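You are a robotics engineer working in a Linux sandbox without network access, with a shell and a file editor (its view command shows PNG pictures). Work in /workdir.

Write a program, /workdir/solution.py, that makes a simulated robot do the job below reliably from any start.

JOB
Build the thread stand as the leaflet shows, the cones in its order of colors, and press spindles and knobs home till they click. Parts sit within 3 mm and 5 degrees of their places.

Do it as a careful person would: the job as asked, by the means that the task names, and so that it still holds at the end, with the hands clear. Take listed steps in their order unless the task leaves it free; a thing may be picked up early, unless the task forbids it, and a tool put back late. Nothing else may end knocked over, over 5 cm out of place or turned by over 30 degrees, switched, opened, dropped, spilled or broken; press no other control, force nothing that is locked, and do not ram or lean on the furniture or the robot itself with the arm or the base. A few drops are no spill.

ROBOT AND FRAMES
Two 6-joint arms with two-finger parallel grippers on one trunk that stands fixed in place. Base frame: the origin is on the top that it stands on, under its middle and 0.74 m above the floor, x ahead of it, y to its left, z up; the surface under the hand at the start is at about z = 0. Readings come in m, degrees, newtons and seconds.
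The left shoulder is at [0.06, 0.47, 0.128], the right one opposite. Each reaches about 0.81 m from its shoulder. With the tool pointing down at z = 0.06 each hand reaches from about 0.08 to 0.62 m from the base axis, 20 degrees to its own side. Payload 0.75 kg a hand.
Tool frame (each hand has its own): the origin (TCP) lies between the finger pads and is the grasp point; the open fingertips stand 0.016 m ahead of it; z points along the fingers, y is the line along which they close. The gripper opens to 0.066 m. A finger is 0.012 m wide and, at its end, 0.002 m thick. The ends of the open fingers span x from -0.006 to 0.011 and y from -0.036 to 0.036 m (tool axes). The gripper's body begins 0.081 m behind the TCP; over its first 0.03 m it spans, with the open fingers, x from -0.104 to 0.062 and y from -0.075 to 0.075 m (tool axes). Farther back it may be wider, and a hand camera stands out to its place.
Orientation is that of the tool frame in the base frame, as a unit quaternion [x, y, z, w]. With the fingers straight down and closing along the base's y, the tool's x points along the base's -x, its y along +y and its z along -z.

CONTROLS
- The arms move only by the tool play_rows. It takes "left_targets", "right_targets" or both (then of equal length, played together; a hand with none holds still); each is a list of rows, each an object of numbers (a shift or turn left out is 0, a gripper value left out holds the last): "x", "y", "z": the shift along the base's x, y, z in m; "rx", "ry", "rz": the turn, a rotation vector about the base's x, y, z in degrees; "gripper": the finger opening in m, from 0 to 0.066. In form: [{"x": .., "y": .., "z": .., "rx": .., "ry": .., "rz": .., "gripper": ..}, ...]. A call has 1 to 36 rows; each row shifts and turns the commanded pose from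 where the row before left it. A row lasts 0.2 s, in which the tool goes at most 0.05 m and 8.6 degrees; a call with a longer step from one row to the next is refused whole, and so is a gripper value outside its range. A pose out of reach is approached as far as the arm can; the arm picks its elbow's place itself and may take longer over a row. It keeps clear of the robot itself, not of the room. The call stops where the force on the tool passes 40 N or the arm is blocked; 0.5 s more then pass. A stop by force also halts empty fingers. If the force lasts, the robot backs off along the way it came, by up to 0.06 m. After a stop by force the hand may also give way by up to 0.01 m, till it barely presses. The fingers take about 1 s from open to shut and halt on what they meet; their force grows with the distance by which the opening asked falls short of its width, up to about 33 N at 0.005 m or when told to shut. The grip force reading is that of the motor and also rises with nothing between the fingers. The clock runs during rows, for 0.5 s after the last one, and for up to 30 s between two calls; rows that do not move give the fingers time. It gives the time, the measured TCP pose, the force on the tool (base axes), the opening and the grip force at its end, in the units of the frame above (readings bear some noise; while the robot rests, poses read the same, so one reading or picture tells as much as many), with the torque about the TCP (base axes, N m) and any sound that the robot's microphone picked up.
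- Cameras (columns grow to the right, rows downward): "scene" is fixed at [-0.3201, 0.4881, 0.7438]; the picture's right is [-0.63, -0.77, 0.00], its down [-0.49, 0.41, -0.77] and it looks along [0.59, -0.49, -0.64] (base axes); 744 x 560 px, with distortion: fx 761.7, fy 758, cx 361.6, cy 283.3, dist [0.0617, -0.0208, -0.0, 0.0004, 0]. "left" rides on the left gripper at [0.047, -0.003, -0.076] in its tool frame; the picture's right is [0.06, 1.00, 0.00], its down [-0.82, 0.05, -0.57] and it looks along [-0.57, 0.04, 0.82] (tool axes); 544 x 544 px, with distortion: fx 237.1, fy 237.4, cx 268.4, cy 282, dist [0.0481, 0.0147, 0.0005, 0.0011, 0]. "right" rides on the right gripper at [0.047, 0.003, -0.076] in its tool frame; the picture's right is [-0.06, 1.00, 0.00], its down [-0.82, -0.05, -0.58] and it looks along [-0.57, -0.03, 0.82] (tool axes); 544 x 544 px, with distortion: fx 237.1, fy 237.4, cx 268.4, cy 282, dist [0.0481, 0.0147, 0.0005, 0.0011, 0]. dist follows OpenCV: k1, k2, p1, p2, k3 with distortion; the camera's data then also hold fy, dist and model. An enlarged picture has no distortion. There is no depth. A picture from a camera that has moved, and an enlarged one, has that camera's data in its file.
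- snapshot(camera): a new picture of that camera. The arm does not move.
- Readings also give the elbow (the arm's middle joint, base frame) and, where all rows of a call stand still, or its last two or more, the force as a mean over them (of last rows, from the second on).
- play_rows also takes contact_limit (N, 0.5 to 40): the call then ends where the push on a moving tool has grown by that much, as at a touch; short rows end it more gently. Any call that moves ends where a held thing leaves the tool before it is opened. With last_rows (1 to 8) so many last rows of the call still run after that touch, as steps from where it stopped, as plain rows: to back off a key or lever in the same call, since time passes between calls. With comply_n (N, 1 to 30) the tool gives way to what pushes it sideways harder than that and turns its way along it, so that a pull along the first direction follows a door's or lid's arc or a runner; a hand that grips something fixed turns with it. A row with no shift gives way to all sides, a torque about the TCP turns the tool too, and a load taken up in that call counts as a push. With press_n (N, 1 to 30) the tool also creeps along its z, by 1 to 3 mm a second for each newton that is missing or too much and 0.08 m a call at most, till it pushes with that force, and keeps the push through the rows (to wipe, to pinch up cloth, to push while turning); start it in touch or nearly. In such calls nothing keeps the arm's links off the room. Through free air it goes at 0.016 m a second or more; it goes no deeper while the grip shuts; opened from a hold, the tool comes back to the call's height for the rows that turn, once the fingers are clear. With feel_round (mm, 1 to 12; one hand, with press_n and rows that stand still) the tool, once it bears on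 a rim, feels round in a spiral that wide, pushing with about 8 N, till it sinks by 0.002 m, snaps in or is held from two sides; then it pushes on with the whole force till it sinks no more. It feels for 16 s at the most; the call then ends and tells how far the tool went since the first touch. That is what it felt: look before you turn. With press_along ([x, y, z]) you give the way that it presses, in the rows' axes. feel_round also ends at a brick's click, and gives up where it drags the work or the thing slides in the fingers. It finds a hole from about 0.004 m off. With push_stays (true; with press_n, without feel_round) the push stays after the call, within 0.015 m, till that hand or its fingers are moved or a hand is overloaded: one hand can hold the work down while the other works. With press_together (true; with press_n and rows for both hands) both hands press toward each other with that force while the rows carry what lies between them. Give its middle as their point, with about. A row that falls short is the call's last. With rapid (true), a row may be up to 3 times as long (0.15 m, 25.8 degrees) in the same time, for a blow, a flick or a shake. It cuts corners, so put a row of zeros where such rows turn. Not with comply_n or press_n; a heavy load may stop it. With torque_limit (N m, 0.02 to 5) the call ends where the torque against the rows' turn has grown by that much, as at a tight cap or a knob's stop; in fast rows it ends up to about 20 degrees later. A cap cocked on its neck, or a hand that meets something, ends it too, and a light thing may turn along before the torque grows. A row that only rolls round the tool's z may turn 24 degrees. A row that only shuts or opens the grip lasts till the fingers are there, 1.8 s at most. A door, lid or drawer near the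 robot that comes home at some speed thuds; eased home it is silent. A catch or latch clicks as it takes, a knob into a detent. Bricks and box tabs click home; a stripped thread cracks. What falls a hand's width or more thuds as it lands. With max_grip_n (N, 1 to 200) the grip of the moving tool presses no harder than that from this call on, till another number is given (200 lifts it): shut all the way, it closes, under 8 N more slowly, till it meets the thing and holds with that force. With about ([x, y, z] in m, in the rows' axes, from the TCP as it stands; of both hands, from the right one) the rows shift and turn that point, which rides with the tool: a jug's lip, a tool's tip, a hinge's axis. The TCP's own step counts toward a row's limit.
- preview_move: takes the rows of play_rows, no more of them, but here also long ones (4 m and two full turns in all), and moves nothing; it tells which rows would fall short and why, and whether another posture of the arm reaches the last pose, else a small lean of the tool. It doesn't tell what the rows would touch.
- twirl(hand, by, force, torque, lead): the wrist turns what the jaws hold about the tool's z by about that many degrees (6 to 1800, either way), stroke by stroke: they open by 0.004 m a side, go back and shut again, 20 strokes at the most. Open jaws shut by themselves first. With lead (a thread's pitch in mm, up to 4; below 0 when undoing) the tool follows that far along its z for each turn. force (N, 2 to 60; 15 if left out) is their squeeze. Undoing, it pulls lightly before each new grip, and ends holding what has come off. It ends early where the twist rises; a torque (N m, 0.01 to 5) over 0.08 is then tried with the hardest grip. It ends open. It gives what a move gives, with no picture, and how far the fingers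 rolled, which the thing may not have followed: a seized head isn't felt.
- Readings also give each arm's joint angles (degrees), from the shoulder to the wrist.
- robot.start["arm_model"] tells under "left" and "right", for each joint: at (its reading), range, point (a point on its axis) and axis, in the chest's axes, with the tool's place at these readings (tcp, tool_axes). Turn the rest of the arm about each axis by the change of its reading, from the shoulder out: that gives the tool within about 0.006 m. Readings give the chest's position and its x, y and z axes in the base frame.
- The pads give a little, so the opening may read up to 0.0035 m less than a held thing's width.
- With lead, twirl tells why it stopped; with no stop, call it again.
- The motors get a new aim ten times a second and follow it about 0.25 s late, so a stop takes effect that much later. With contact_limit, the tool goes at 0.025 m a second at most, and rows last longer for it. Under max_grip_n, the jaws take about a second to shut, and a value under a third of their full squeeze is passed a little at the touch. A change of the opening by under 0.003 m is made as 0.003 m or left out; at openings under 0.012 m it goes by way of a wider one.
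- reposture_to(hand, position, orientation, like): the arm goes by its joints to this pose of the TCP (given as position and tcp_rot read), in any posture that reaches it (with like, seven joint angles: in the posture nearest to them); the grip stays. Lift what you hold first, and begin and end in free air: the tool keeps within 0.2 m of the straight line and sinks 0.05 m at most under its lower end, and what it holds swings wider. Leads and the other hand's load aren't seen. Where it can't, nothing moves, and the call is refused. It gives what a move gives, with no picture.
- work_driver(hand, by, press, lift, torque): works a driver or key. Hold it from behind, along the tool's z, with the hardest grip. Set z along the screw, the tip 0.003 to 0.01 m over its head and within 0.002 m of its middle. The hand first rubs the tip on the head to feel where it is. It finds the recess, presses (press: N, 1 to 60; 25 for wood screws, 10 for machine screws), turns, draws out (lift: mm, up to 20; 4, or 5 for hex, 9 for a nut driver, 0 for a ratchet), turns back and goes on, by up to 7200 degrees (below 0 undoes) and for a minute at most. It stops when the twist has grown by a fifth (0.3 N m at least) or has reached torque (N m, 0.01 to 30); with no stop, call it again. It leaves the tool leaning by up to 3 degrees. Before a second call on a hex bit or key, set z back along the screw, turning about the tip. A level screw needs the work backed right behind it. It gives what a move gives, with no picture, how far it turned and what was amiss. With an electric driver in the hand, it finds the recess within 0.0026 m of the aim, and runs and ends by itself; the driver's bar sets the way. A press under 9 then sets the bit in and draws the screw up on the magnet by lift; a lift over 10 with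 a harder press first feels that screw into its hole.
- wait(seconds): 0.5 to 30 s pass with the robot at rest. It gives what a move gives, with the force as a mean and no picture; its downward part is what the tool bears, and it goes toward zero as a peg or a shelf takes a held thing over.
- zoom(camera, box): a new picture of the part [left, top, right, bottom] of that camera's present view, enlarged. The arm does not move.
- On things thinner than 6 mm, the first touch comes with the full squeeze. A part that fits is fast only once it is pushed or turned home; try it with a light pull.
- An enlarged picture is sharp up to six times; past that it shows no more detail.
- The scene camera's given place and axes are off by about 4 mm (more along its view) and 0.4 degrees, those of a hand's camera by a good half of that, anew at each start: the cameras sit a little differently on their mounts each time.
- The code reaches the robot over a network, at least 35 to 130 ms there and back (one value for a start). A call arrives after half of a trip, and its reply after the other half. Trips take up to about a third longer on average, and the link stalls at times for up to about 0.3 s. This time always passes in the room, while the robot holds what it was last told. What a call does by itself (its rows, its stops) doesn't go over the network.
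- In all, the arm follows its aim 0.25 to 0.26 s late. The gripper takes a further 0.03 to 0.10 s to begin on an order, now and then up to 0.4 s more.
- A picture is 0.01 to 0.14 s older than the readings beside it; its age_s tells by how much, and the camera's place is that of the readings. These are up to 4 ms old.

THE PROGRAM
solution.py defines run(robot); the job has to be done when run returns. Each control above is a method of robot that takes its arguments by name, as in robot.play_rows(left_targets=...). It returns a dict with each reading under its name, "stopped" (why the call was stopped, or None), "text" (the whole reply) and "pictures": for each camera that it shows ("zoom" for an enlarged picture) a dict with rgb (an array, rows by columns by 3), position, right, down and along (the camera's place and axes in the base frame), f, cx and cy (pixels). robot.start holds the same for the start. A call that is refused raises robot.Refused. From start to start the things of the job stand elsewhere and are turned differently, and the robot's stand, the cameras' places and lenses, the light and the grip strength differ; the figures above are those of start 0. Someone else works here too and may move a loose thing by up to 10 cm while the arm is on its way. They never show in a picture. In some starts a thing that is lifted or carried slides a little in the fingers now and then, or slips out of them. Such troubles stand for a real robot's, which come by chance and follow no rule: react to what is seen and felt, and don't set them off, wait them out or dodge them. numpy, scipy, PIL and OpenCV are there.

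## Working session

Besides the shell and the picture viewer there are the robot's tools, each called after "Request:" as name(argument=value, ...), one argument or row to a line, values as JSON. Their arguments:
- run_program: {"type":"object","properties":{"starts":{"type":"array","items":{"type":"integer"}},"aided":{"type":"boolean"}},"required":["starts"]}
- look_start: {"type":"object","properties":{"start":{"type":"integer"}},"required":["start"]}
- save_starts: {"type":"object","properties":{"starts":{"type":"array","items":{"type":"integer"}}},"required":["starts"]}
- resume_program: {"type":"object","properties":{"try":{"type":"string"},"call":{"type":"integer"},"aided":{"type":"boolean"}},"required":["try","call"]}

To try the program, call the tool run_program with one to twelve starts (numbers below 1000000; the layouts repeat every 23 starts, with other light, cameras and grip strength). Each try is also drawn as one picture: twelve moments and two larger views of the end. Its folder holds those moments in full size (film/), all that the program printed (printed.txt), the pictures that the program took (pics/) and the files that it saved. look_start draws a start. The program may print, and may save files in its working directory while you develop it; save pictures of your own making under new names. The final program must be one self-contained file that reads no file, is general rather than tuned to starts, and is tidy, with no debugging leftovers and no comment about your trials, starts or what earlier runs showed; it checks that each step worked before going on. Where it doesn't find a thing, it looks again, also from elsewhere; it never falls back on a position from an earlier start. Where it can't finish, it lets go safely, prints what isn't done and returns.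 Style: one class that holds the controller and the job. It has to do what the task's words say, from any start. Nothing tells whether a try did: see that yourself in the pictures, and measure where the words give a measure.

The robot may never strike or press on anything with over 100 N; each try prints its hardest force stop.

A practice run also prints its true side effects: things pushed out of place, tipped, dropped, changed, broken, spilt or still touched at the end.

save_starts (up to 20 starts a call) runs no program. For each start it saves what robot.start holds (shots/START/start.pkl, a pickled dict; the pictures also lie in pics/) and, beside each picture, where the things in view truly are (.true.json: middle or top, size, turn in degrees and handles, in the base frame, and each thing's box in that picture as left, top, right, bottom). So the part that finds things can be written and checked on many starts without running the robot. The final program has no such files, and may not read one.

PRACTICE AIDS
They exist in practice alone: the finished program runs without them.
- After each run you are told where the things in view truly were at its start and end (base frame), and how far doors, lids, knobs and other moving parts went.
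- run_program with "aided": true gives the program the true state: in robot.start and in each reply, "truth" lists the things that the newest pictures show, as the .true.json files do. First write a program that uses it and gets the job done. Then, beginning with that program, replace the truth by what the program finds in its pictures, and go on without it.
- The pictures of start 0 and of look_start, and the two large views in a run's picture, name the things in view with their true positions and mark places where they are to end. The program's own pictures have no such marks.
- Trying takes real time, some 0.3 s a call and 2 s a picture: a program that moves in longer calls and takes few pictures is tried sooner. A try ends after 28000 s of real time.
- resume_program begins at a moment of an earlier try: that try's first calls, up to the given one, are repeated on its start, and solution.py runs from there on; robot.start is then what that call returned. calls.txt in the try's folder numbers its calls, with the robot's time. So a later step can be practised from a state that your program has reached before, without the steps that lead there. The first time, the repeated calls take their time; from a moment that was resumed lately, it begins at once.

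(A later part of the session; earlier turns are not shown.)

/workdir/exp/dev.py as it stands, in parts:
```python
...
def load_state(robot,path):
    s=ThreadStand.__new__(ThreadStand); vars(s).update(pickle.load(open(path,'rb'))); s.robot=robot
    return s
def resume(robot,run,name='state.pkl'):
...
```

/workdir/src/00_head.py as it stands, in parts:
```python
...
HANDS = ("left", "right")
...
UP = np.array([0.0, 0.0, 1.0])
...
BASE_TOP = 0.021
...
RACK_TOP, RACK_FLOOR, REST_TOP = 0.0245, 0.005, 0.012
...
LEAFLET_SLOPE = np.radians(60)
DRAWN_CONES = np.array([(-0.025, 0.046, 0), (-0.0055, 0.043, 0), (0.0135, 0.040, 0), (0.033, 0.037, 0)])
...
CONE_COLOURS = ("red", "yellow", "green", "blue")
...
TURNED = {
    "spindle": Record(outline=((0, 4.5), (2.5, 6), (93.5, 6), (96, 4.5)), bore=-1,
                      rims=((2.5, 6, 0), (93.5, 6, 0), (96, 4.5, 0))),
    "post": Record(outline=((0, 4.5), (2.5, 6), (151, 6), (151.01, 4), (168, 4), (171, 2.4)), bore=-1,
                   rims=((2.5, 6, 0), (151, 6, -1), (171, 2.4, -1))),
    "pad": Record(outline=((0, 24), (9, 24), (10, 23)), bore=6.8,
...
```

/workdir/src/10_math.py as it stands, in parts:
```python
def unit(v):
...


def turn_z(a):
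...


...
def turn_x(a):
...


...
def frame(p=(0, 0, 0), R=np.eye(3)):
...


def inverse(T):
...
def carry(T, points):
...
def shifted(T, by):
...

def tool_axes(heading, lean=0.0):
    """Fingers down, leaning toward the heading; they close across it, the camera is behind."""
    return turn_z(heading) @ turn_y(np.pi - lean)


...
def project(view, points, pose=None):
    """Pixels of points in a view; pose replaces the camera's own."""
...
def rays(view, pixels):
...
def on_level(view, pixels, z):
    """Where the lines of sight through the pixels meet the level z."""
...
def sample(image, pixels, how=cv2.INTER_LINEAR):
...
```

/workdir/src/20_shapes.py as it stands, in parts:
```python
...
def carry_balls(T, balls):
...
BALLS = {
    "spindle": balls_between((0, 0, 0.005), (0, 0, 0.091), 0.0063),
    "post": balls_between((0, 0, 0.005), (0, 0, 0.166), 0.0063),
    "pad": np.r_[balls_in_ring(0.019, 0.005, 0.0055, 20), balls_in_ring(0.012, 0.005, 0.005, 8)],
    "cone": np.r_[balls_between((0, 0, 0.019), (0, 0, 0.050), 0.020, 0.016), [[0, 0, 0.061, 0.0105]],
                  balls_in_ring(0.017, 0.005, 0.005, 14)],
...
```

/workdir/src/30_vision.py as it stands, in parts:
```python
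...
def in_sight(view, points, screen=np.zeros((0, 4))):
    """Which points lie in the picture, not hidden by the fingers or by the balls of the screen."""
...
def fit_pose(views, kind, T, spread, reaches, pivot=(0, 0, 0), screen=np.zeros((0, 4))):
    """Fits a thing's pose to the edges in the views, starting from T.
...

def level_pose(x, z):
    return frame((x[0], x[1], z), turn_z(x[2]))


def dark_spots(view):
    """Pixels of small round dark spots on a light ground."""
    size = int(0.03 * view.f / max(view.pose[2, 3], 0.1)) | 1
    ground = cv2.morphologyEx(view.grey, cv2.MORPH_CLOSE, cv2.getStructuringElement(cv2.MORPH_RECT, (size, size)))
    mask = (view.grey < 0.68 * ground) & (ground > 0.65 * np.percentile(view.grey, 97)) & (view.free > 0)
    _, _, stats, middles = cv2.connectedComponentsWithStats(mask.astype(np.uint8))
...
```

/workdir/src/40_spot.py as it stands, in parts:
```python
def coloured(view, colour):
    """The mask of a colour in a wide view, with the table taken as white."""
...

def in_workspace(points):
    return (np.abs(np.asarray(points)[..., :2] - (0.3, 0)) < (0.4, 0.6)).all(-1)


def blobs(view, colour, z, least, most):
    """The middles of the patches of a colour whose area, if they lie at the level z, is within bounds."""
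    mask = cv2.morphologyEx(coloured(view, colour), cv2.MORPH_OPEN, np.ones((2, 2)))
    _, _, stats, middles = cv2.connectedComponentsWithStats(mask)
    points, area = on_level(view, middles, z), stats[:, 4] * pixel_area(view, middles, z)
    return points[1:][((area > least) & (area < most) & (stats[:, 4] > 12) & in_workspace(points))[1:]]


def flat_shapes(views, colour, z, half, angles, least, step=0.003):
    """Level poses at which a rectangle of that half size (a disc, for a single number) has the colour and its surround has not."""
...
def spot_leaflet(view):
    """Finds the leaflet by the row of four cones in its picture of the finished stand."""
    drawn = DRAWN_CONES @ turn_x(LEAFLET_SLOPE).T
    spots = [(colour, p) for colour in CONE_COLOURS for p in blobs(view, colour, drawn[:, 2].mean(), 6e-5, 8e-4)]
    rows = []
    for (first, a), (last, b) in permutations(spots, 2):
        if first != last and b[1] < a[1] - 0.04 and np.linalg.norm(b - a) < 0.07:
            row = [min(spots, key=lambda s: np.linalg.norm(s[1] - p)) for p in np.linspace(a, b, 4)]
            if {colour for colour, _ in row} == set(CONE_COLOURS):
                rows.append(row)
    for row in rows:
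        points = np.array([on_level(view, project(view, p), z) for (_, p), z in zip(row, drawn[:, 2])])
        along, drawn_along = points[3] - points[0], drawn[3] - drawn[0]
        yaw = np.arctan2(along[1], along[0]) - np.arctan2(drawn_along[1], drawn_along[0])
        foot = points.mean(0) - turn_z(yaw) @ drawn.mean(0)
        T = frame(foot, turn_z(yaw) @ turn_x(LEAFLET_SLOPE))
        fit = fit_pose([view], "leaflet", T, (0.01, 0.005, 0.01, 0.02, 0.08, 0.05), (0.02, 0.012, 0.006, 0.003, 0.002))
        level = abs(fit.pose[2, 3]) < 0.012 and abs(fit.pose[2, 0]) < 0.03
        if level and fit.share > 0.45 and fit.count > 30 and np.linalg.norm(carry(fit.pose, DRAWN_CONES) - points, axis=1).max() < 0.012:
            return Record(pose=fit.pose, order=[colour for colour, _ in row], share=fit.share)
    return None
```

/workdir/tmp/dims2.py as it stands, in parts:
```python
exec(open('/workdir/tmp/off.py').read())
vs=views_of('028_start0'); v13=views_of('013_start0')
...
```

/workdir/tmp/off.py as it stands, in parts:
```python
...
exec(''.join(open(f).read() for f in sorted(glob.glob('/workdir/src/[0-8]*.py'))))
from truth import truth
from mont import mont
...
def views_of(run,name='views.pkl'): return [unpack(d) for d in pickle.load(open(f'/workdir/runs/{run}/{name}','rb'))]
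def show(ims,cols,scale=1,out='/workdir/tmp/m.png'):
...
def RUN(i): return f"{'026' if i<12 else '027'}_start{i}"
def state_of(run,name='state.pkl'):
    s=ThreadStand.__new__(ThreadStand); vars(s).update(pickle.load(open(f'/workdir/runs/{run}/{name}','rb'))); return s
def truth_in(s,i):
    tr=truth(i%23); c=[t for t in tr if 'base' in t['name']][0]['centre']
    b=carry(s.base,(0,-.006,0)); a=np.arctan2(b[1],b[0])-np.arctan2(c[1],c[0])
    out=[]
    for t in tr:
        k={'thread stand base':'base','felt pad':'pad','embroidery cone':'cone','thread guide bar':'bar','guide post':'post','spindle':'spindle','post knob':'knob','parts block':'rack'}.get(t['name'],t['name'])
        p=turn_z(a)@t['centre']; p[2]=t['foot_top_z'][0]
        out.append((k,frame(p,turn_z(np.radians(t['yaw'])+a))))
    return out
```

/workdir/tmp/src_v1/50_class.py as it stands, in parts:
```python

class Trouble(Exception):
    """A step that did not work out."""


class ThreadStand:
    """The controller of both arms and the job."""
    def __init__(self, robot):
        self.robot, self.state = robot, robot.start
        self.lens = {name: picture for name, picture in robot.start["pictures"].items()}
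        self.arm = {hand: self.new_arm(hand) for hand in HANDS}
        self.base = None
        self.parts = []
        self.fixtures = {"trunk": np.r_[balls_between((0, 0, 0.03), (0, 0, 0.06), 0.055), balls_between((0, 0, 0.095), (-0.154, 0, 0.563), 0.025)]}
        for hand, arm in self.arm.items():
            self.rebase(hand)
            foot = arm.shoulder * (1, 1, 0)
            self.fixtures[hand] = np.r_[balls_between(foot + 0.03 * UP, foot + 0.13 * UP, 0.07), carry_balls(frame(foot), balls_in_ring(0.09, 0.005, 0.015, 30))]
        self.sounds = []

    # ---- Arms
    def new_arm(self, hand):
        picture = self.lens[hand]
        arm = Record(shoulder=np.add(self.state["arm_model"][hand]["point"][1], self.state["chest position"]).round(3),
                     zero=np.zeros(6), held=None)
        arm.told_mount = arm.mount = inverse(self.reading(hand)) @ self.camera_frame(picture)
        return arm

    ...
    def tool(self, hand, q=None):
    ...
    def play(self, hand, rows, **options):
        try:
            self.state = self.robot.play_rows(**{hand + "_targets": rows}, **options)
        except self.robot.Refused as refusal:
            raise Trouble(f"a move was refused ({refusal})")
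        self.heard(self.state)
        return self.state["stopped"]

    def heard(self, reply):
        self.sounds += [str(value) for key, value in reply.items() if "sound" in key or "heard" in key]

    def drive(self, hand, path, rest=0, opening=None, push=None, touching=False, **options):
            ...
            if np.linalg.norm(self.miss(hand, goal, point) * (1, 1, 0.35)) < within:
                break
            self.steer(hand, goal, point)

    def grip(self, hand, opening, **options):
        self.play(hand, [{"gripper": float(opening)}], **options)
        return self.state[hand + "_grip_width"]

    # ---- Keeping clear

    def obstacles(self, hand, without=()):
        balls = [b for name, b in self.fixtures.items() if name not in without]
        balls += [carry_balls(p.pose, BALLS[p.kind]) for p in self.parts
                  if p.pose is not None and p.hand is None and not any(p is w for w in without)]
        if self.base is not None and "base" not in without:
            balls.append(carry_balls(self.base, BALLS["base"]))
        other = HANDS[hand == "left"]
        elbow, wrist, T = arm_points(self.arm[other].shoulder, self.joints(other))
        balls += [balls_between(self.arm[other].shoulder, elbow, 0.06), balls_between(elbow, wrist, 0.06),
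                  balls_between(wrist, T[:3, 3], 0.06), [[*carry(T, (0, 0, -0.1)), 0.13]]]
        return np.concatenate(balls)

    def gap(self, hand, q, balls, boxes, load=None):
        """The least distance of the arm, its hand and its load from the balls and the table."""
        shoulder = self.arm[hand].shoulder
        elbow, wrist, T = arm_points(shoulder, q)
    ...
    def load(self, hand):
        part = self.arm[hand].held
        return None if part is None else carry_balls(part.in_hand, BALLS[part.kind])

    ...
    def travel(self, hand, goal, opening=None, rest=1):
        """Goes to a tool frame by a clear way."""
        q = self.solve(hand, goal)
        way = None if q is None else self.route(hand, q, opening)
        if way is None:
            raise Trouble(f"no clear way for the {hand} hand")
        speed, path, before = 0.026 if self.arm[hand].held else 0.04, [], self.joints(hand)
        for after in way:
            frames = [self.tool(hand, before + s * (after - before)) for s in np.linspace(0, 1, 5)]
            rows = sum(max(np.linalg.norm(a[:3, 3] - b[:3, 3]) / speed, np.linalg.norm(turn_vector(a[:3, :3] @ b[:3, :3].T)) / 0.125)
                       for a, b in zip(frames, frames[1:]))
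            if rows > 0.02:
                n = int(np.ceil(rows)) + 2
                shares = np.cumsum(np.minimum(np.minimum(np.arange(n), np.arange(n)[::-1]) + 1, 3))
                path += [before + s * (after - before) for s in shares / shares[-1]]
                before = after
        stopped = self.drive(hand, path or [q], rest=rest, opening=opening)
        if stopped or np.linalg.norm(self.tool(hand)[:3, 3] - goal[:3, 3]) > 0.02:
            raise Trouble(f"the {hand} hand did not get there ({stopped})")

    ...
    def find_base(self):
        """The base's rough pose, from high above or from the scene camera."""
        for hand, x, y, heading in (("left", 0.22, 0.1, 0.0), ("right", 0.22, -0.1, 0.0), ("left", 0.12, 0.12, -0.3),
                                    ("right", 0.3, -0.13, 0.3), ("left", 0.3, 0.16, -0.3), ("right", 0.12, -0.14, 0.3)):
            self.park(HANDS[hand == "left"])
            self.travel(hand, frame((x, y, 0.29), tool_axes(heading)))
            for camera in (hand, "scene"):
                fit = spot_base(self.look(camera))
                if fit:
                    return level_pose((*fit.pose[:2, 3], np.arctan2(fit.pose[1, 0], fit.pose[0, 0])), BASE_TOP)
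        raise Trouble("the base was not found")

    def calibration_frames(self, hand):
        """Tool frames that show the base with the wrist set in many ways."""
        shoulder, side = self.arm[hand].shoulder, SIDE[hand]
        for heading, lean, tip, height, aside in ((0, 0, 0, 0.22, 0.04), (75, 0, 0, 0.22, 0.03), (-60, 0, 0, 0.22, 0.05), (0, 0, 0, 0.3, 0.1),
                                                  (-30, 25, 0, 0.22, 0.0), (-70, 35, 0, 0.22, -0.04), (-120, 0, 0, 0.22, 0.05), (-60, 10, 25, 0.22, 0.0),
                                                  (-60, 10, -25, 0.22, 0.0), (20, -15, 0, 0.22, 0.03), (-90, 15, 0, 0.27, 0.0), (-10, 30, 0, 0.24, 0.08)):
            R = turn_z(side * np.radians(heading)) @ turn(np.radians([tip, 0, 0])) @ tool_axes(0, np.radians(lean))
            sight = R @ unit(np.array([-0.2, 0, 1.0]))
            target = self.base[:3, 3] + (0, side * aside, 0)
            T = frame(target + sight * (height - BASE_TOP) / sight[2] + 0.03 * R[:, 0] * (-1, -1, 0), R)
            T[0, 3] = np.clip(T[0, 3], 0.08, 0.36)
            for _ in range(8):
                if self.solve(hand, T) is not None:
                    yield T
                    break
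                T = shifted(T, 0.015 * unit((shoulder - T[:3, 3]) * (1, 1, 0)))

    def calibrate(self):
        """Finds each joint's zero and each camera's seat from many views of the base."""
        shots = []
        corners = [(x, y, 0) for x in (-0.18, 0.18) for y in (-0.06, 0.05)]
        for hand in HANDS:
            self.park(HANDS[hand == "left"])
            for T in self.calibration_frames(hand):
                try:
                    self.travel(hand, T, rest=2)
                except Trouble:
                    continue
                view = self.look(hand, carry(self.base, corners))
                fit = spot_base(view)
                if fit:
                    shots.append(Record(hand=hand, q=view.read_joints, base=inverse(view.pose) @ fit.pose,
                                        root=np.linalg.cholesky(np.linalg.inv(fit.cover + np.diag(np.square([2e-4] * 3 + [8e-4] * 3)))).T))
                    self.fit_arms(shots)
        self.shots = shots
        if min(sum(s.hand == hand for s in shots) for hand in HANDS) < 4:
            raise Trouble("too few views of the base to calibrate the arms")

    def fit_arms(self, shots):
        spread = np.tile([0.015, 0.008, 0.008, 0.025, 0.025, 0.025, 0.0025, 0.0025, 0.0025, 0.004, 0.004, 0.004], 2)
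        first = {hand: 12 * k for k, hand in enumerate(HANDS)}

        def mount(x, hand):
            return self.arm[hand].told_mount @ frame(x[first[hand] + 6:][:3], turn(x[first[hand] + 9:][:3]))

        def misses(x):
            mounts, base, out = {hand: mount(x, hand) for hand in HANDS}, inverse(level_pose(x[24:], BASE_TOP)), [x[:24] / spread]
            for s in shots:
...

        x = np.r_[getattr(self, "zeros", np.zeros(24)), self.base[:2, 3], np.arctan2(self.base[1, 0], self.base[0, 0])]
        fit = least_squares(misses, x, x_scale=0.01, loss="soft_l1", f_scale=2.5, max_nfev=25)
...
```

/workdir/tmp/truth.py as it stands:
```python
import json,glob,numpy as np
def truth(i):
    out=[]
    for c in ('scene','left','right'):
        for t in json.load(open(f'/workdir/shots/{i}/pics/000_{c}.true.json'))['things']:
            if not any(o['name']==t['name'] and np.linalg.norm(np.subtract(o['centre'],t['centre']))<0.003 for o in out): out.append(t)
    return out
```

```bash
cd /workdir && python3 - <<'E'
p='src/40_spot.py'; t=open(p).read()
t=t.replace('''    """The middles of the patches of a colour whose area, if they lie at the level z, is within bounds."""''','''    """The middle pixels of the patches of a colour whose area, if they lie at the level z, is within bounds."""''')
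t=t.replace('return points[1:][((area','return middles[1:][((area')
t=t.replace('''[(colour, p) for colour in CONE_COLOURS for p in blobs(view, colour, drawn[:, 2].mean(), 6e-5, 8e-4)]''','''[(colour, on_level(view, pixel, z)) for colour in CONE_COLOURS for pixel in blobs(view, colour, z, 6e-5, 8e-4)]''')
t=t.replace('''    drawn = DRAWN_CONES @ turn_x(LEAFLET_SLOPE).T
''','''    drawn = DRAWN_CONES @ turn_x(LEAFLET_SLOPE).T
    z = drawn[:, 2].mean() + 0.005
''')
t=t.replace('''on_level(view, project(view, p), z) for (_, p), z in zip(row, drawn[:, 2])]''','''on_level(view, project(view, p), height + 0.005) for (_, p), height in zip(row, drawn[:, 2])]''')
t=t.replace('''def in_workspace(''','''def masked(view, balls):
    """The view without the parts of it that the balls cover."""
    free, c = view.free.copy(), carry(inverse(view.pose), balls[:, :3])
    ahead = unit(c)[:, 2] > 0.4
    radii = view.f * (balls[:, 3] + 0.003) * np.linalg.norm(c, axis=1) / np.maximum(c[:, 2], 1e-3) ** 2
    for pixel, radius in zip(project(view, balls[ahead, :3]), radii[ahead]):
        cv2.circle(free, pixel.astype(int), int(min(radius, 999)) + 1, 0, -1)
    return Record(**{**vars(view), "free": free})


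def in_workspace(''')
open(p,'w').write(t)

p='src/50_class.py'; t=open(p).read()
t=t.replace('''class Trouble(Exception):
    """A step that did not work out."""


''','\n').replace('Trouble','RuntimeError')
t=t.replace('''        self.base = None
        self.parts = []
''','''        self.things = {name: Record(kind=kind, colour=colour, on=None, local=None, lost=True, seated=False) for name, kind, colour in THINGS}
        self.order = None
''')
t=t.replace('''        self.sounds = []
''','''        self.clicks = 0
''')
t=t.replace('''        self.heard(self.state)
        return self.state["stopped"]

    def heard(self, reply):
        self.sounds += [str(value) for key, value in reply.items() if "sound" in key or "heard" in key]
''','''        self.clicks += any(line.startswith("heard") and ("snap" in line or "click" in line) for line in self.state["text"].splitlines())
        return self.state["stopped"]
''')
t=t.replace('''    # ---- Keeping clear

    def obstacles(self, hand, without=()):
        balls = [b for name, b in self.fixtures.items() if name not in without]
        balls += [carry_balls(p.pose, BALLS[p.kind]) for p in self.parts
                  if p.pose is not None and p.hand is None and not any(p is w for w in without)]
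        if self.base is not None and "base" not in without:
            balls.append(carry_balls(self.base, BALLS["base"]))
        other = HANDS[hand == "left"]
''','''    # ---- The map of things

    def pose(self, name):
        """The frame of a thing or of a hand. A thing's own is kept relative to what it is on."""
        if name is None or name in HANDS:
            return np.eye(4) if name is None else self.tool(name)
        return self.pose(self.things[name].on) @ self.things[name].local

    def note(self, name, T, on=None):
        thing = self.things[name]
        thing.on, thing.local, thing.lost = on, inverse(self.pose(on)) @ T, False

    def held(self, hand):
        return next((name for name, thing in self.things.items() if thing.on == hand), None)

    def balls(self, names):
        known = [carry_balls(self.pose(name), BALLS[self.things[name].kind]) for name in names if self.things[name].local is not None]
        return np.concatenate(known + [np.zeros((0, 4))])

    def screen(self, *names):
        """The balls of all that may hide these things."""
        return self.balls(name for name, thing in self.things.items() if name not in names and not thing.lost)

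    # ---- Keeping clear

    def obstacles(self, hand, without=()):
        balls = [*self.fixtures.values(), self.balls(name for name, thing in self.things.items() if name not in without and thing.on != hand)]
        other = HANDS[hand == "left"]
''')
t=t.replace('''        part = self.arm[hand].held
        return None if part is None else carry_balls(part.in_hand, BALLS[part.kind])''','''        thing = self.things.get(self.held(hand))
        return thing and carry_balls(thing.local, BALLS[thing.kind])''')
t=t.replace('0.026 if self.arm[hand].held else 0.04','0.026 if self.held(hand) else 0.04').replace('zero=np.zeros(6), held=None)','zero=np.zeros(6), calibration=np.zeros(12))')
t=t.replace('target = self.base[:3, 3] +','target = self.pose("base")[:3, 3] +').replace('carry(self.base, corners)','carry(self.pose("base"), corners)')
t=t.replace('''                    return level_pose((*fit.pose[:2, 3], np.arctan2(fit.pose[1, 0], fit.pose[0, 0])), BASE_TOP)
''','''                    return self.note("base", level_pose((*fit.pose[:2, 3], yaw_of(fit.pose)), BASE_TOP))
''').replace('''"""The base's rough pose, from high above or from the scene camera."""''','''"""Notes the base's rough pose, from high above or from the scene camera."""''')
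t=t.replace('''                    self.fit_arms(shots)
        self.shots = shots
        if min(''','''                    misfits = self.fit_arms(shots)
        if shots:
            shots = [shot for shot, misfit in zip(shots, misfits) if misfit < 15]
        if min(''')
t=t.replace('''calibrate the arms")

    def fit_arms(self, shots):
''','''calibrate the arms")
        self.fit_arms(shots)

    def fit_arms(self, shots):
        """Fits the zeros, the cameras' seats and the base's pose to the shots; tells how badly each shot fits."""
''')
i=t.index('        x = np.r_[getattr(self, "zeros"')
t=t[:i]+'''        base = self.pose("base")
        x = np.r_[self.arm["left"].calibration, self.arm["right"].calibration, base[:2, 3], yaw_of(base)]
        fit = least_squares(misses, x, x_scale=0.01, loss="soft_l1", f_scale=2.5, max_nfev=25)
        self.note("base", level_pose(fit.x[24:], BASE_TOP))
        for hand, arm in self.arm.items():
            arm.calibration = fit.x[first[hand]:][:12]
            arm.zero, arm.mount = arm.calibration[:6], mount(fit.x, hand)
        return np.abs(fit.fun[24:].reshape(-1, 6)).max(1)
'''
open(p,'w').write(t)

p='src/10_math.py'; t=open(p).read()
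t=t.replace('''def tool_axes(''','''def level_pose(x, z):
    return frame((x[0], x[1], z), turn_z(x[2]))


def yaw_of(T):
    return np.arctan2(T[1, 0], T[0, 0])


def tool_axes(''')
open(p,'w').write(t)
p='src/30_vision.py'; t=open(p).read()
t=t.replace('''def level_pose(x, z):
    return frame((x[0], x[1], z), turn_z(x[2]))


''','')
open(p,'w').write(t)
p='src/00_head.py'; t=open(p).read()
t+='''
# Everything on the table, as name, kind and colour.
THINGS = [("base", "base", "pale"), ("leaflet", "leaflet", None), ("rack", "rack", "wood"), ("bar", "bar", "dark"), ("rest", "rest", None),
          *((f"{colour} cone", "cone", colour) for colour in CONE_COLOURS),
          *((f"{kind} {k + 1}", kind, colour) for kind, colour, n in (("pad", "dark", 4), ("knob", "orange", 2), ("spindle", None, 4), ("post", None, 2))
            for k in range(n))]
'''
open(p,'w').write(t)
E
cat > src/60_find.py <<'E'

    # ---- Finding things

    def gone(self, name, view):
        """Whether the view shows bare table where the map has the thing."""
        points = self.balls([name])[:, :3]
        shown = in_sight(view, points, self.screen(name))
        return shown.mean() > 0.3 and sample(coloured(view, "table"), project(view, points[shown]), cv2.INTER_NEAREST).mean() > 0.5

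    def guesses(self, name, views):
        """Poses at which the views show the thing's colour and the map has nothing of that colour."""
        thing = self.things[name]
        known = self.balls(n for n, other in self.things.items() if not other.lost and (other.colour == thing.colour or n == "leaflet"))
        for view in views:
            coloured(view, thing.colour)
        views = [masked(view, known) for view in views]
        if thing.kind == "pad":
            return [shifted(T, -0.01 * UP) for T in flat_shapes(views, "dark", 0.01, 0.024, [0], 0.45)]
        if thing.kind in TURNED:
            z, least, most = {"cone": (0.035, 4e-4, 9e-3), "knob": (0.01, 1e-4, 1.5e-3)}[thing.kind]
            points = [(-rays(view, pixel)[2], on_level(view, pixel, z)) for view in views for pixel in blobs(view, thing.colour, z, least, most)]
            return [frame(p - z * UP) for _, p in sorted(points, key=lambda p: -p[0])]
        z, half, origin = {"base": (BASE_TOP, (0.168, 0.042), (0, 0.006, 0)), "rack": (RACK_TOP, (0.067, 0.0445), (0, 0, -RACK_TOP)),
                           "bar": (REST_TOP + 0.009, (0.16, 0.011), (0, 0, -0.009))}[thing.kind]
        shapes = flat_shapes(views, thing.colour, z, half, np.radians(np.arange(0, 180, 3)), 0.35)
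        return [T @ frame(R=turn_z(a)) @ frame(origin) for T in shapes for a in ((0, np.pi) if name == "base" else (0,))]

    def spot(self, name, views):
        """Looks for a lost thing in wide views and notes where it is."""
        kind, screen, fits = self.things[name].kind, self.screen(name), []
        for T in self.guesses(name, views)[:6]:
            points = carry(T, BALLS[kind][:, :3])
            best = sorted(views, key=lambda v: -in_sight(v, points, screen).mean() * unit(v.pose[:3, 3] - T[:3, 3])[2])[:2]
            spread = (0.008, 0.008, 0.001, 0, 0, 0 if kind in TURNED else 0.04)
            fits += [fit_pose([view], kind, T, spread, (0.008, 0.004, 0.002, 0.001), screen=screen) for view in best]
            if max(fit.share * (fit.count > 40) for fit in fits) > 0.8:
                break
        fit = max(fits, key=lambda f: f.share * (f.count > 25), default=None)
        self.log.append((name, fit and fit.share, fit and fit.count))
        if fit and fit.share > 0.5 and fit.count > 25:
            self.note(name, fit.pose)

    def notice(self, views):
        """Checks the map against wide views, and looks in them for all that is lost."""
        if self.things["leaflet"].lost:
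            leaflet = max(filter(None, map(spot_leaflet, views)), key=lambda found: found.share, default=None)
            if leaflet:
                self.note("leaflet", leaflet.pose)
                self.order = leaflet.order
        for name, thing in self.things.items():
            if thing.colour and thing.on is None:
                thing.lost = thing.lost or any(self.gone(name, view) for view in views)
        for name, thing in self.things.items():
            if thing.colour and thing.lost:
                self.spot(name, views)
E
python3 - <<'E'
p='/workdir/exp/dev.py'; t=open(p).read()
t=t.replace('''    s=ThreadStand.__new__(ThreadStand); vars(s).update(pickle.load(open(path,'rb'))); s.robot=robot
''','''    s=ThreadStand.__new__(ThreadStand); vars(s).update(pickle.load(open(path,'rb'))); s.robot=robot; s.log=[]
    if not hasattr(s,'things'):
        s.things={name: Record(kind=kind, colour=colour, on=None, local=None, lost=True, seated=False) for name, kind, colour in THINGS}
        s.note('base',s.base); s.order=None; s.clicks=0
''')
open(p,'w').write(t)
p='/workdir/tmp/off.py'; t=open(p).read()
t=t.replace('''    s=ThreadStand.__new__(ThreadStand); vars(s).update(pickle.load(open(f'/workdir/runs/{run}/{name}','rb'))); return s''','''    return load_state(None,f'/workdir/runs/{run}/{name}')''')
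t=t.replace("from truth import","exec(open('/workdir/exp/dev.py').read())\nfrom truth import").replace("b=carry(s.base,","b=carry(s.pose('base'),")
open(p,'w').write(t)
E
cat > tmp/a.py <<'E'
exec(open('/workdir/tmp/off.py').read())
import time
for i in range(23):
    vs=views_of(RUN(i))[:10]; s=state_of(RUN(i)); t=time.time(); s.notice(vs); tr=truth_in(s,i); out=[]
    for n,sh,c in s.log:
        th=s.things[n]
        if th.lost: out.append(f'**{n} LOST {sh} {c}'); continue
        e=min([np.linalg.norm((T-s.pose(n))[:2,3]) for k,T in tr if k==th.kind]+[.099])
        out.append(f"{n[0]}{sh*100:.0f}/{min(e*1e3,99):.0f}")
    print(i,'%.1fs'%(time.time()-t),s.things['base'].lost,' '.join(out))
E
python3 tmp/a.py
```

```text
0 3.2s False r90/99 b96/1 r89/1 y84/1 g95/1 b90/1 p85/2 p85/0 p80/1 p58/2 k85/99 k71/99
1 2.9s False r93/99 b99/4 r92/7 y89/3 g87/6 b93/2 p76/4 p72/3 p71/3 p70/5 k88/99 k66/99
2 3.1s False r89/99 b98/3 r92/3 y82/3 g93/4 b91/3 p77/3 p76/4 p72/3 p68/3 k89/99 k93/99
3 3.2s False r100/99 b96/1 r90/0 y87/1 g89/3 b89/1 p80/4 p83/2 p80/4 p72/2 k90/99 k72/99
4 3.3s False r92/99 b99/1 r92/1 y63/4 g87/2 b86/3 p80/2 p76/3 p75/3 p73/3 k99/99 k86/99
5 3.4s False r89/99 b98/8 r93/7 y82/7 g87/11 b88/5 p76/9 p73/7 p69/11 p67/6 k77/99 k75/9
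6 3.7s False r90/99 b97/1 r98/1 y87/3 g88/2 b92/3 p88/99 p77/3 p71/1 p68/3 k88/2 k68/99
7 3.8s False r90/99 b99/2 r88/3 y79/2 g89/4 b85/5 p88/4 p89/5 p78/3 p76/3 k86/99 **knob 2 LOST 0.45132743362831856 51
8 3.7s False r88/99 b98/3 r94/4 y88/3 g89/4 b93/2 p88/1 p80/1 p75/1 p70/3 k77/99 k57/99
9 3.5s False r100/99 b96/5 r93/4 y74/3 g85/3 b96/4 p83/3 p74/3 p71/3 p66/3 k81/99 k73/99
10 3.2s False r87/99 b97/2 r86/3 y86/2 g87/3 b94/2 p77/0 p71/1 p67/2 p62/2 k82/99 k78/99
11 3.2s False r96/99 b96/4 r91/4 y85/3 g88/6 b89/3 p83/3 p80/2 p80/1 p75/3 k87/99 k84/99
12 3.2s False r92/99 b99/5 **red cone LOST 0.11278195488721804 15 y85/3 g92/5 b94/1 p80/2 p77/2 p76/3 p74/3 k88/99 k62/99
13 3.7s False r88/99 b99/7 r98/4 y85/7 g88/6 b89/8 p76/8 p72/9 p71/8 p68/8 k77/99 k72/99
14 3.5s False r100/99 b99/1 r87/2 y87/1 g93/2 b90/0 p81/1 p78/0 p77/1 **pad 4 LOST 0.4845360824742268 47 k81/99 k80/99
15 3.8s False r87/99 b95/3 r79/4 y73/2 g77/3 b81/3 p70/3 p69/2 p64/2 p60/3 k59/99 **knob 2 LOST 0.34513274336283184 39
16 3.6s False r95/99 b99/5 r91/6 y89/5 g84/8 b86/4 p77/4 p73/5 p73/4 p71/5 k85/99 k84/99
17 3.8s False r100/99 b97/2 r95/4 y82/3 g91/2 b86/2 p83/0 p78/2 p71/1 p67/1 k84/99 k77/99
18 4.3s False r87/99 b90/4 r91/3 **yellow cone LOST 0.2619047619047619 55 g79/2 b83/2 p79/2 p76/3 p69/2 p61/2 k60/99 k57/99
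19 3.9s False r96/99 b94/5 r89/5 y87/5 g91/5 b97/5 p66/6 p80/4 p76/6 p65/5 k94/99 **knob 2 LOST None None
20 4.0s False r93/99 b95/3 r93/2 y86/2 g87/3 b97/3 p80/2 p79/3 p72/2 p72/1 k85/99 k67/99
21 4.1s False r92/99 b96/1 r91/3 y83/2 g92/1 b88/1 p74/0 p71/2 p63/1 p63/2 k81/99 k74/99
22 3.9s False r90/99 b95/3 r90/2 y89/2 g87/2 b86/2 p80/2 p84/2 p87/3 p79/4 k79/99 k75/99
```

```bash
cd /workdir && cat > tmp/a.py <<'E'
exec(open('/workdir/tmp/off.py').read())
ims=[]
for i in (7,15,19,18):
    vs=views_of(RUN(i))[:10]; s=state_of(RUN(i)); s.notice(vs)
    print(i,[(n,s.pose(n)[:2,3]) for n in ('knob 1','knob 2') if not s.things[n].lost],[T[:2,3] for T in s.guesses('knob 2',vs)] )
    for k in (0,1,2):
        im=vs[k].rgb.copy(); im[coloured(vs[k],'orange')>0]=(255,0,255); ims.append(im[:330])
show(ims,3,1)
E
python3 tmp/a.py
```

```text
7 [('knob 1', array([ 0.38, -0.19]))] [array([ 0.1 , -0.19])]
15 [('knob 1', array([ 0.52, -0.23]))] [array([ 0.06, -0.2 ])]
19 [('knob 1', array([ 0.37, -0.2 ]))] []
18 [('knob 1', array([ 0.27, -0.26])), ('knob 2', array([ 0.3 , -0.21]))] []
```

View /workdir/tmp/m.png

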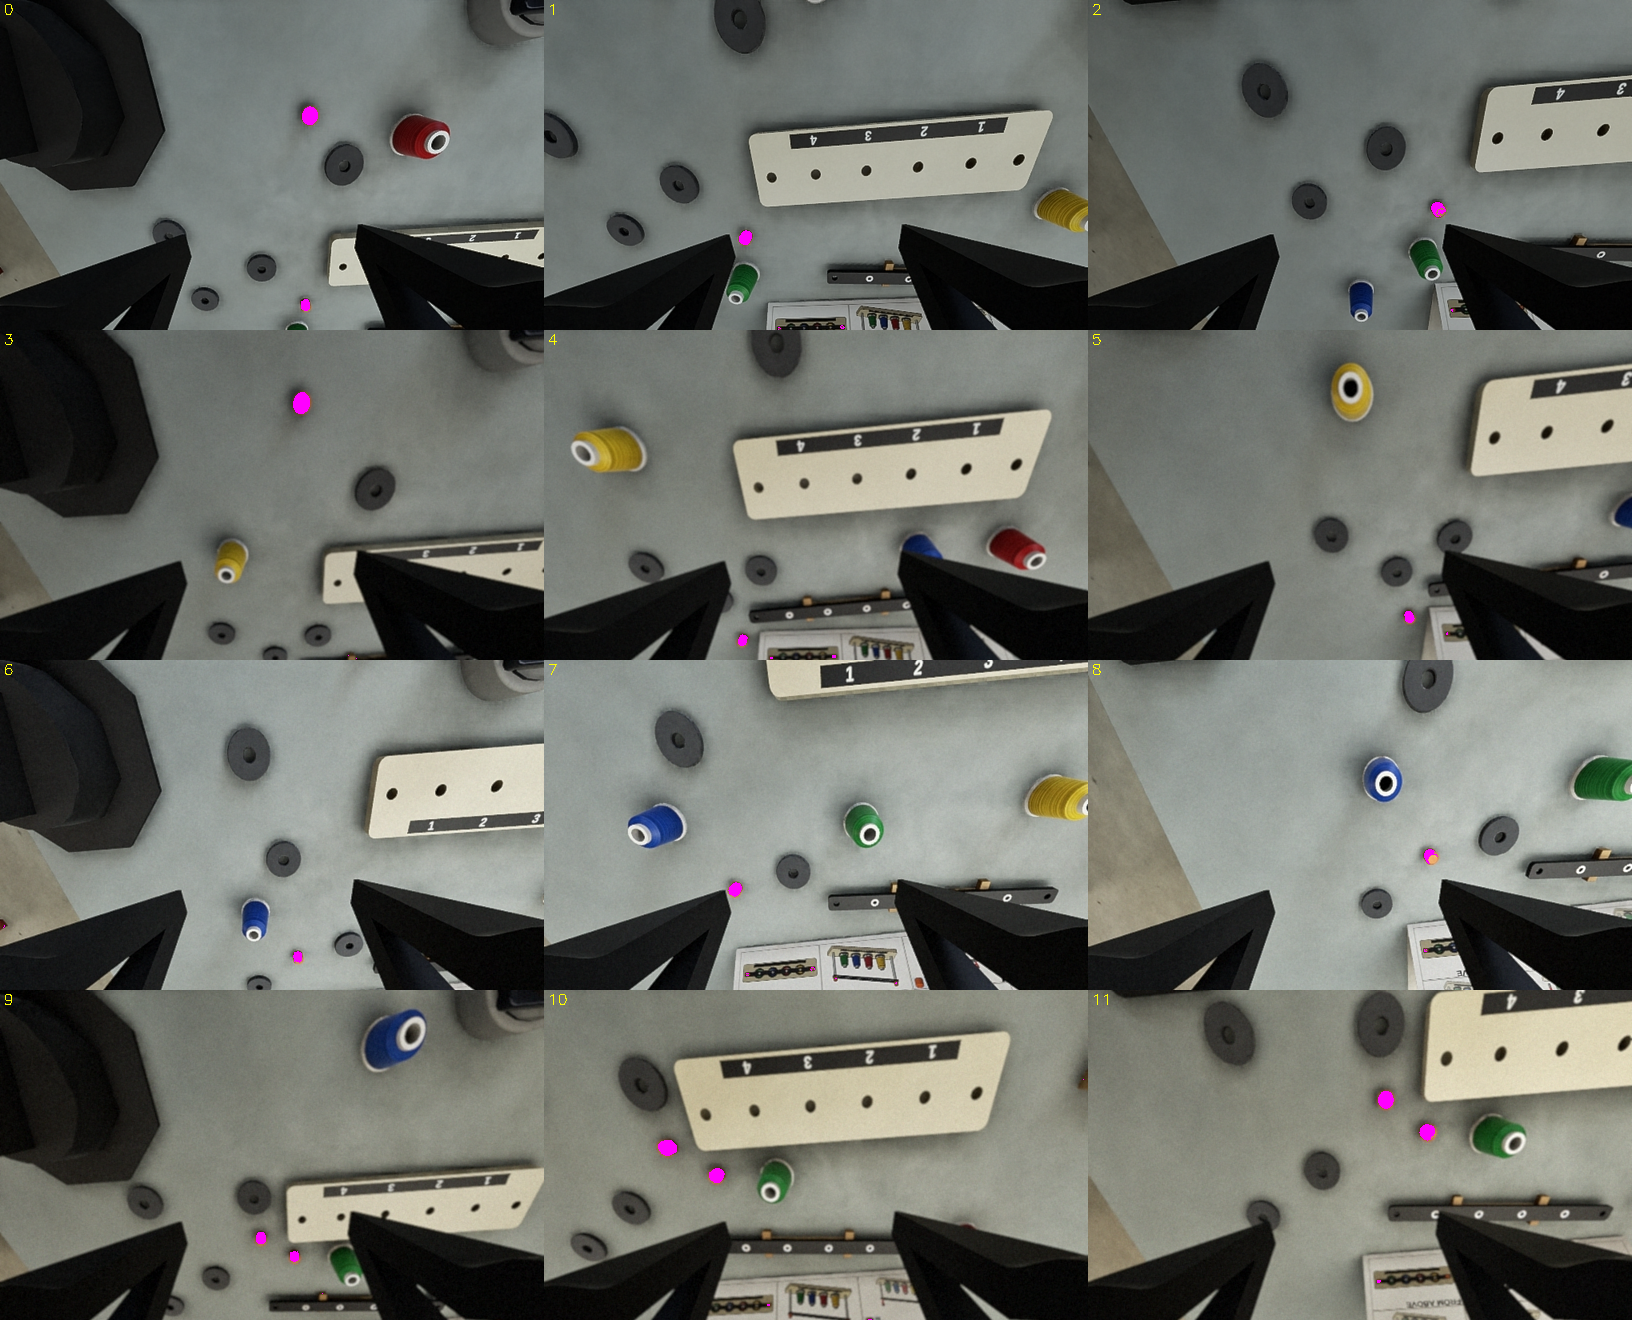

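```bash
cd /workdir && sed -i 's/if fit and fit.share > 0.5 and fit.count > 25:/if fit and fit.share > (0.3 if kind == "knob" else 0.45) and fit.count > 25:/' src/60_find.py && cat > tmp/a.py <<'E'
exec(open('/workdir/tmp/off.py').read())
for i in range(23):
    vs=views_of(RUN(i))[:10]; s=state_of(RUN(i)); s.notice(vs); lost=[n for n,t in s.things.items() if t.lost and t.colour]
    s.log=[]; g=[n for n,t in s.things.items() if t.colour and not t.lost and any(s.gone(n,v) for v in vs)]
    for n in ('pad 1','knob 1','red cone','yellow cone','green cone','blue cone','rack','bar'):
        s.things['x']=Record(**vars(s.things[n])); s.things['x'].lost=True; s.things['x'].local=None
        s.spot('x',vs); s.log[-1]=(n,*s.log[-1][1:])
    # rigid residual
    tr=truth_in(s,i); A=[];B=[]
    for n,t in s.things.items():
        if t.kind in('pad','cone') and not t.lost:
            c=[T[:2,3] for k,T in tr if k==t.kind and np.linalg.norm(T[:2,3]-s.pose(n)[:2,3])<.02]
            if c: A.append(s.pose(n)[:2,3]); B.append(c[0])
    A=np.array(A);B=np.array(B); r=least_squares(lambda x:(A@turn_z(x[2])[:2,:2].T+x[:2]-B).ravel()*1e3,np.zeros(3))
    print(i,lost,g,[(n,round(sh,2),c) for n,sh,c in s.log if sh],'rigid %.1f'%abs(r.fun).max(),r.x*(1e3,1e3,57.3))
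E
python3 tmp/a.py
```

```text
0 [] [] [('bar', 0.24, 66)] rigid 1.1 [-0.79  0.65 -0.12]
1 [] [] [('bar', 0.32, 90)] rigid 1.5 [-2.31 -4.47  0.99]
2 [] [] [('pad 1', 0.08, 6), ('bar', 0.28, 77)] rigid 1.5 [ 3.18  0.67 -0.02]
3 [] [] [('pad 1', 0.1, 10), ('bar', 0.37, 93)] rigid 1.3 [-1.14  1.29 -0.27]
4 [] [] [('pad 1', 0.07, 7), ('bar', 0.33, 91)] rigid 0.7 [ 0.95 -1.07  0.36]
5 [] [] [('pad 1', 0.05, 5), ('bar', 0.24, 32)] rigid 2.3 [-3.73 -0.07 -0.87]
6 [] [] [('bar', 0.34, 96)] rigid 1.3 [-1.67  0.69 -0.17]
7 [] [] [('pad 1', 0.08, 8), ('bar', 0.31, 75)] rigid 0.9 [ 2.14 -1.33  0.38]
8 [] [] [('bar', 0.28, 76)] rigid 0.8 [ 2.3   1.83 -0.39]
9 [] [] [('pad 1', 0.19, 18), ('bar', 0.35, 83)] rigid 1.3 [ 3.48  1.5  -0.12]
10 [] [] [('bar', 0.28, 77)] rigid 0.6 [-2.11 -1.26  0.3 ]
11 [] [] [('pad 1', 0.15, 19), ('bar', 0.28, 79)] rigid 1.4 [ 3.61  1.48 -0.34]
12 ['red cone'] [] [('pad 1', 0.13, 11), ('red cone', 0.11, 15), ('bar', 0.3, 76)] rigid 1.2 [ 2.51  2.73 -0.64]
13 [] [] [('bar', 0.28, 77)] rigid 0.7 [ 6.1  -0.27  0.35]
14 [] [] [('bar', 0.36, 98)] rigid 1.1 [-0.95 -0.9   0.09]
15 [] [] [('bar', 0.26, 72)] rigid 1.2 [ 2.8   0.77 -0.17]
16 [] [] [('bar', 0.26, 74)] rigid 0.8 [ 5.06  4.33 -0.45]
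17 [] [] [('pad 1', 0.08, 8), ('bar', 0.23, 64)] rigid 1.6 [ 1.96  1.37 -0.23]
18 ['yellow cone'] [] [('yellow cone', 0.26, 55), ('bar', 0.31, 75)] rigid 1.2 [-2.58  0.13  0.17]
19 ['knob 2'] [] [('bar', 0.39, 96)] rigid 1.1 [4.27 1.75 0.14]
20 [] [] [('pad 1', 0.13, 17), ('bar', 0.27, 48)] rigid 0.8 [ 2.34  0.36 -0.11]
21 [] [] [('bar', 0.28, 77)] rigid 1.2 [ 1.45  1.17 -0.2 ]
22 [] [] [('bar', 0.25, 71)] rigid 1.0 [-2.05 -0.02 -0.08]
```

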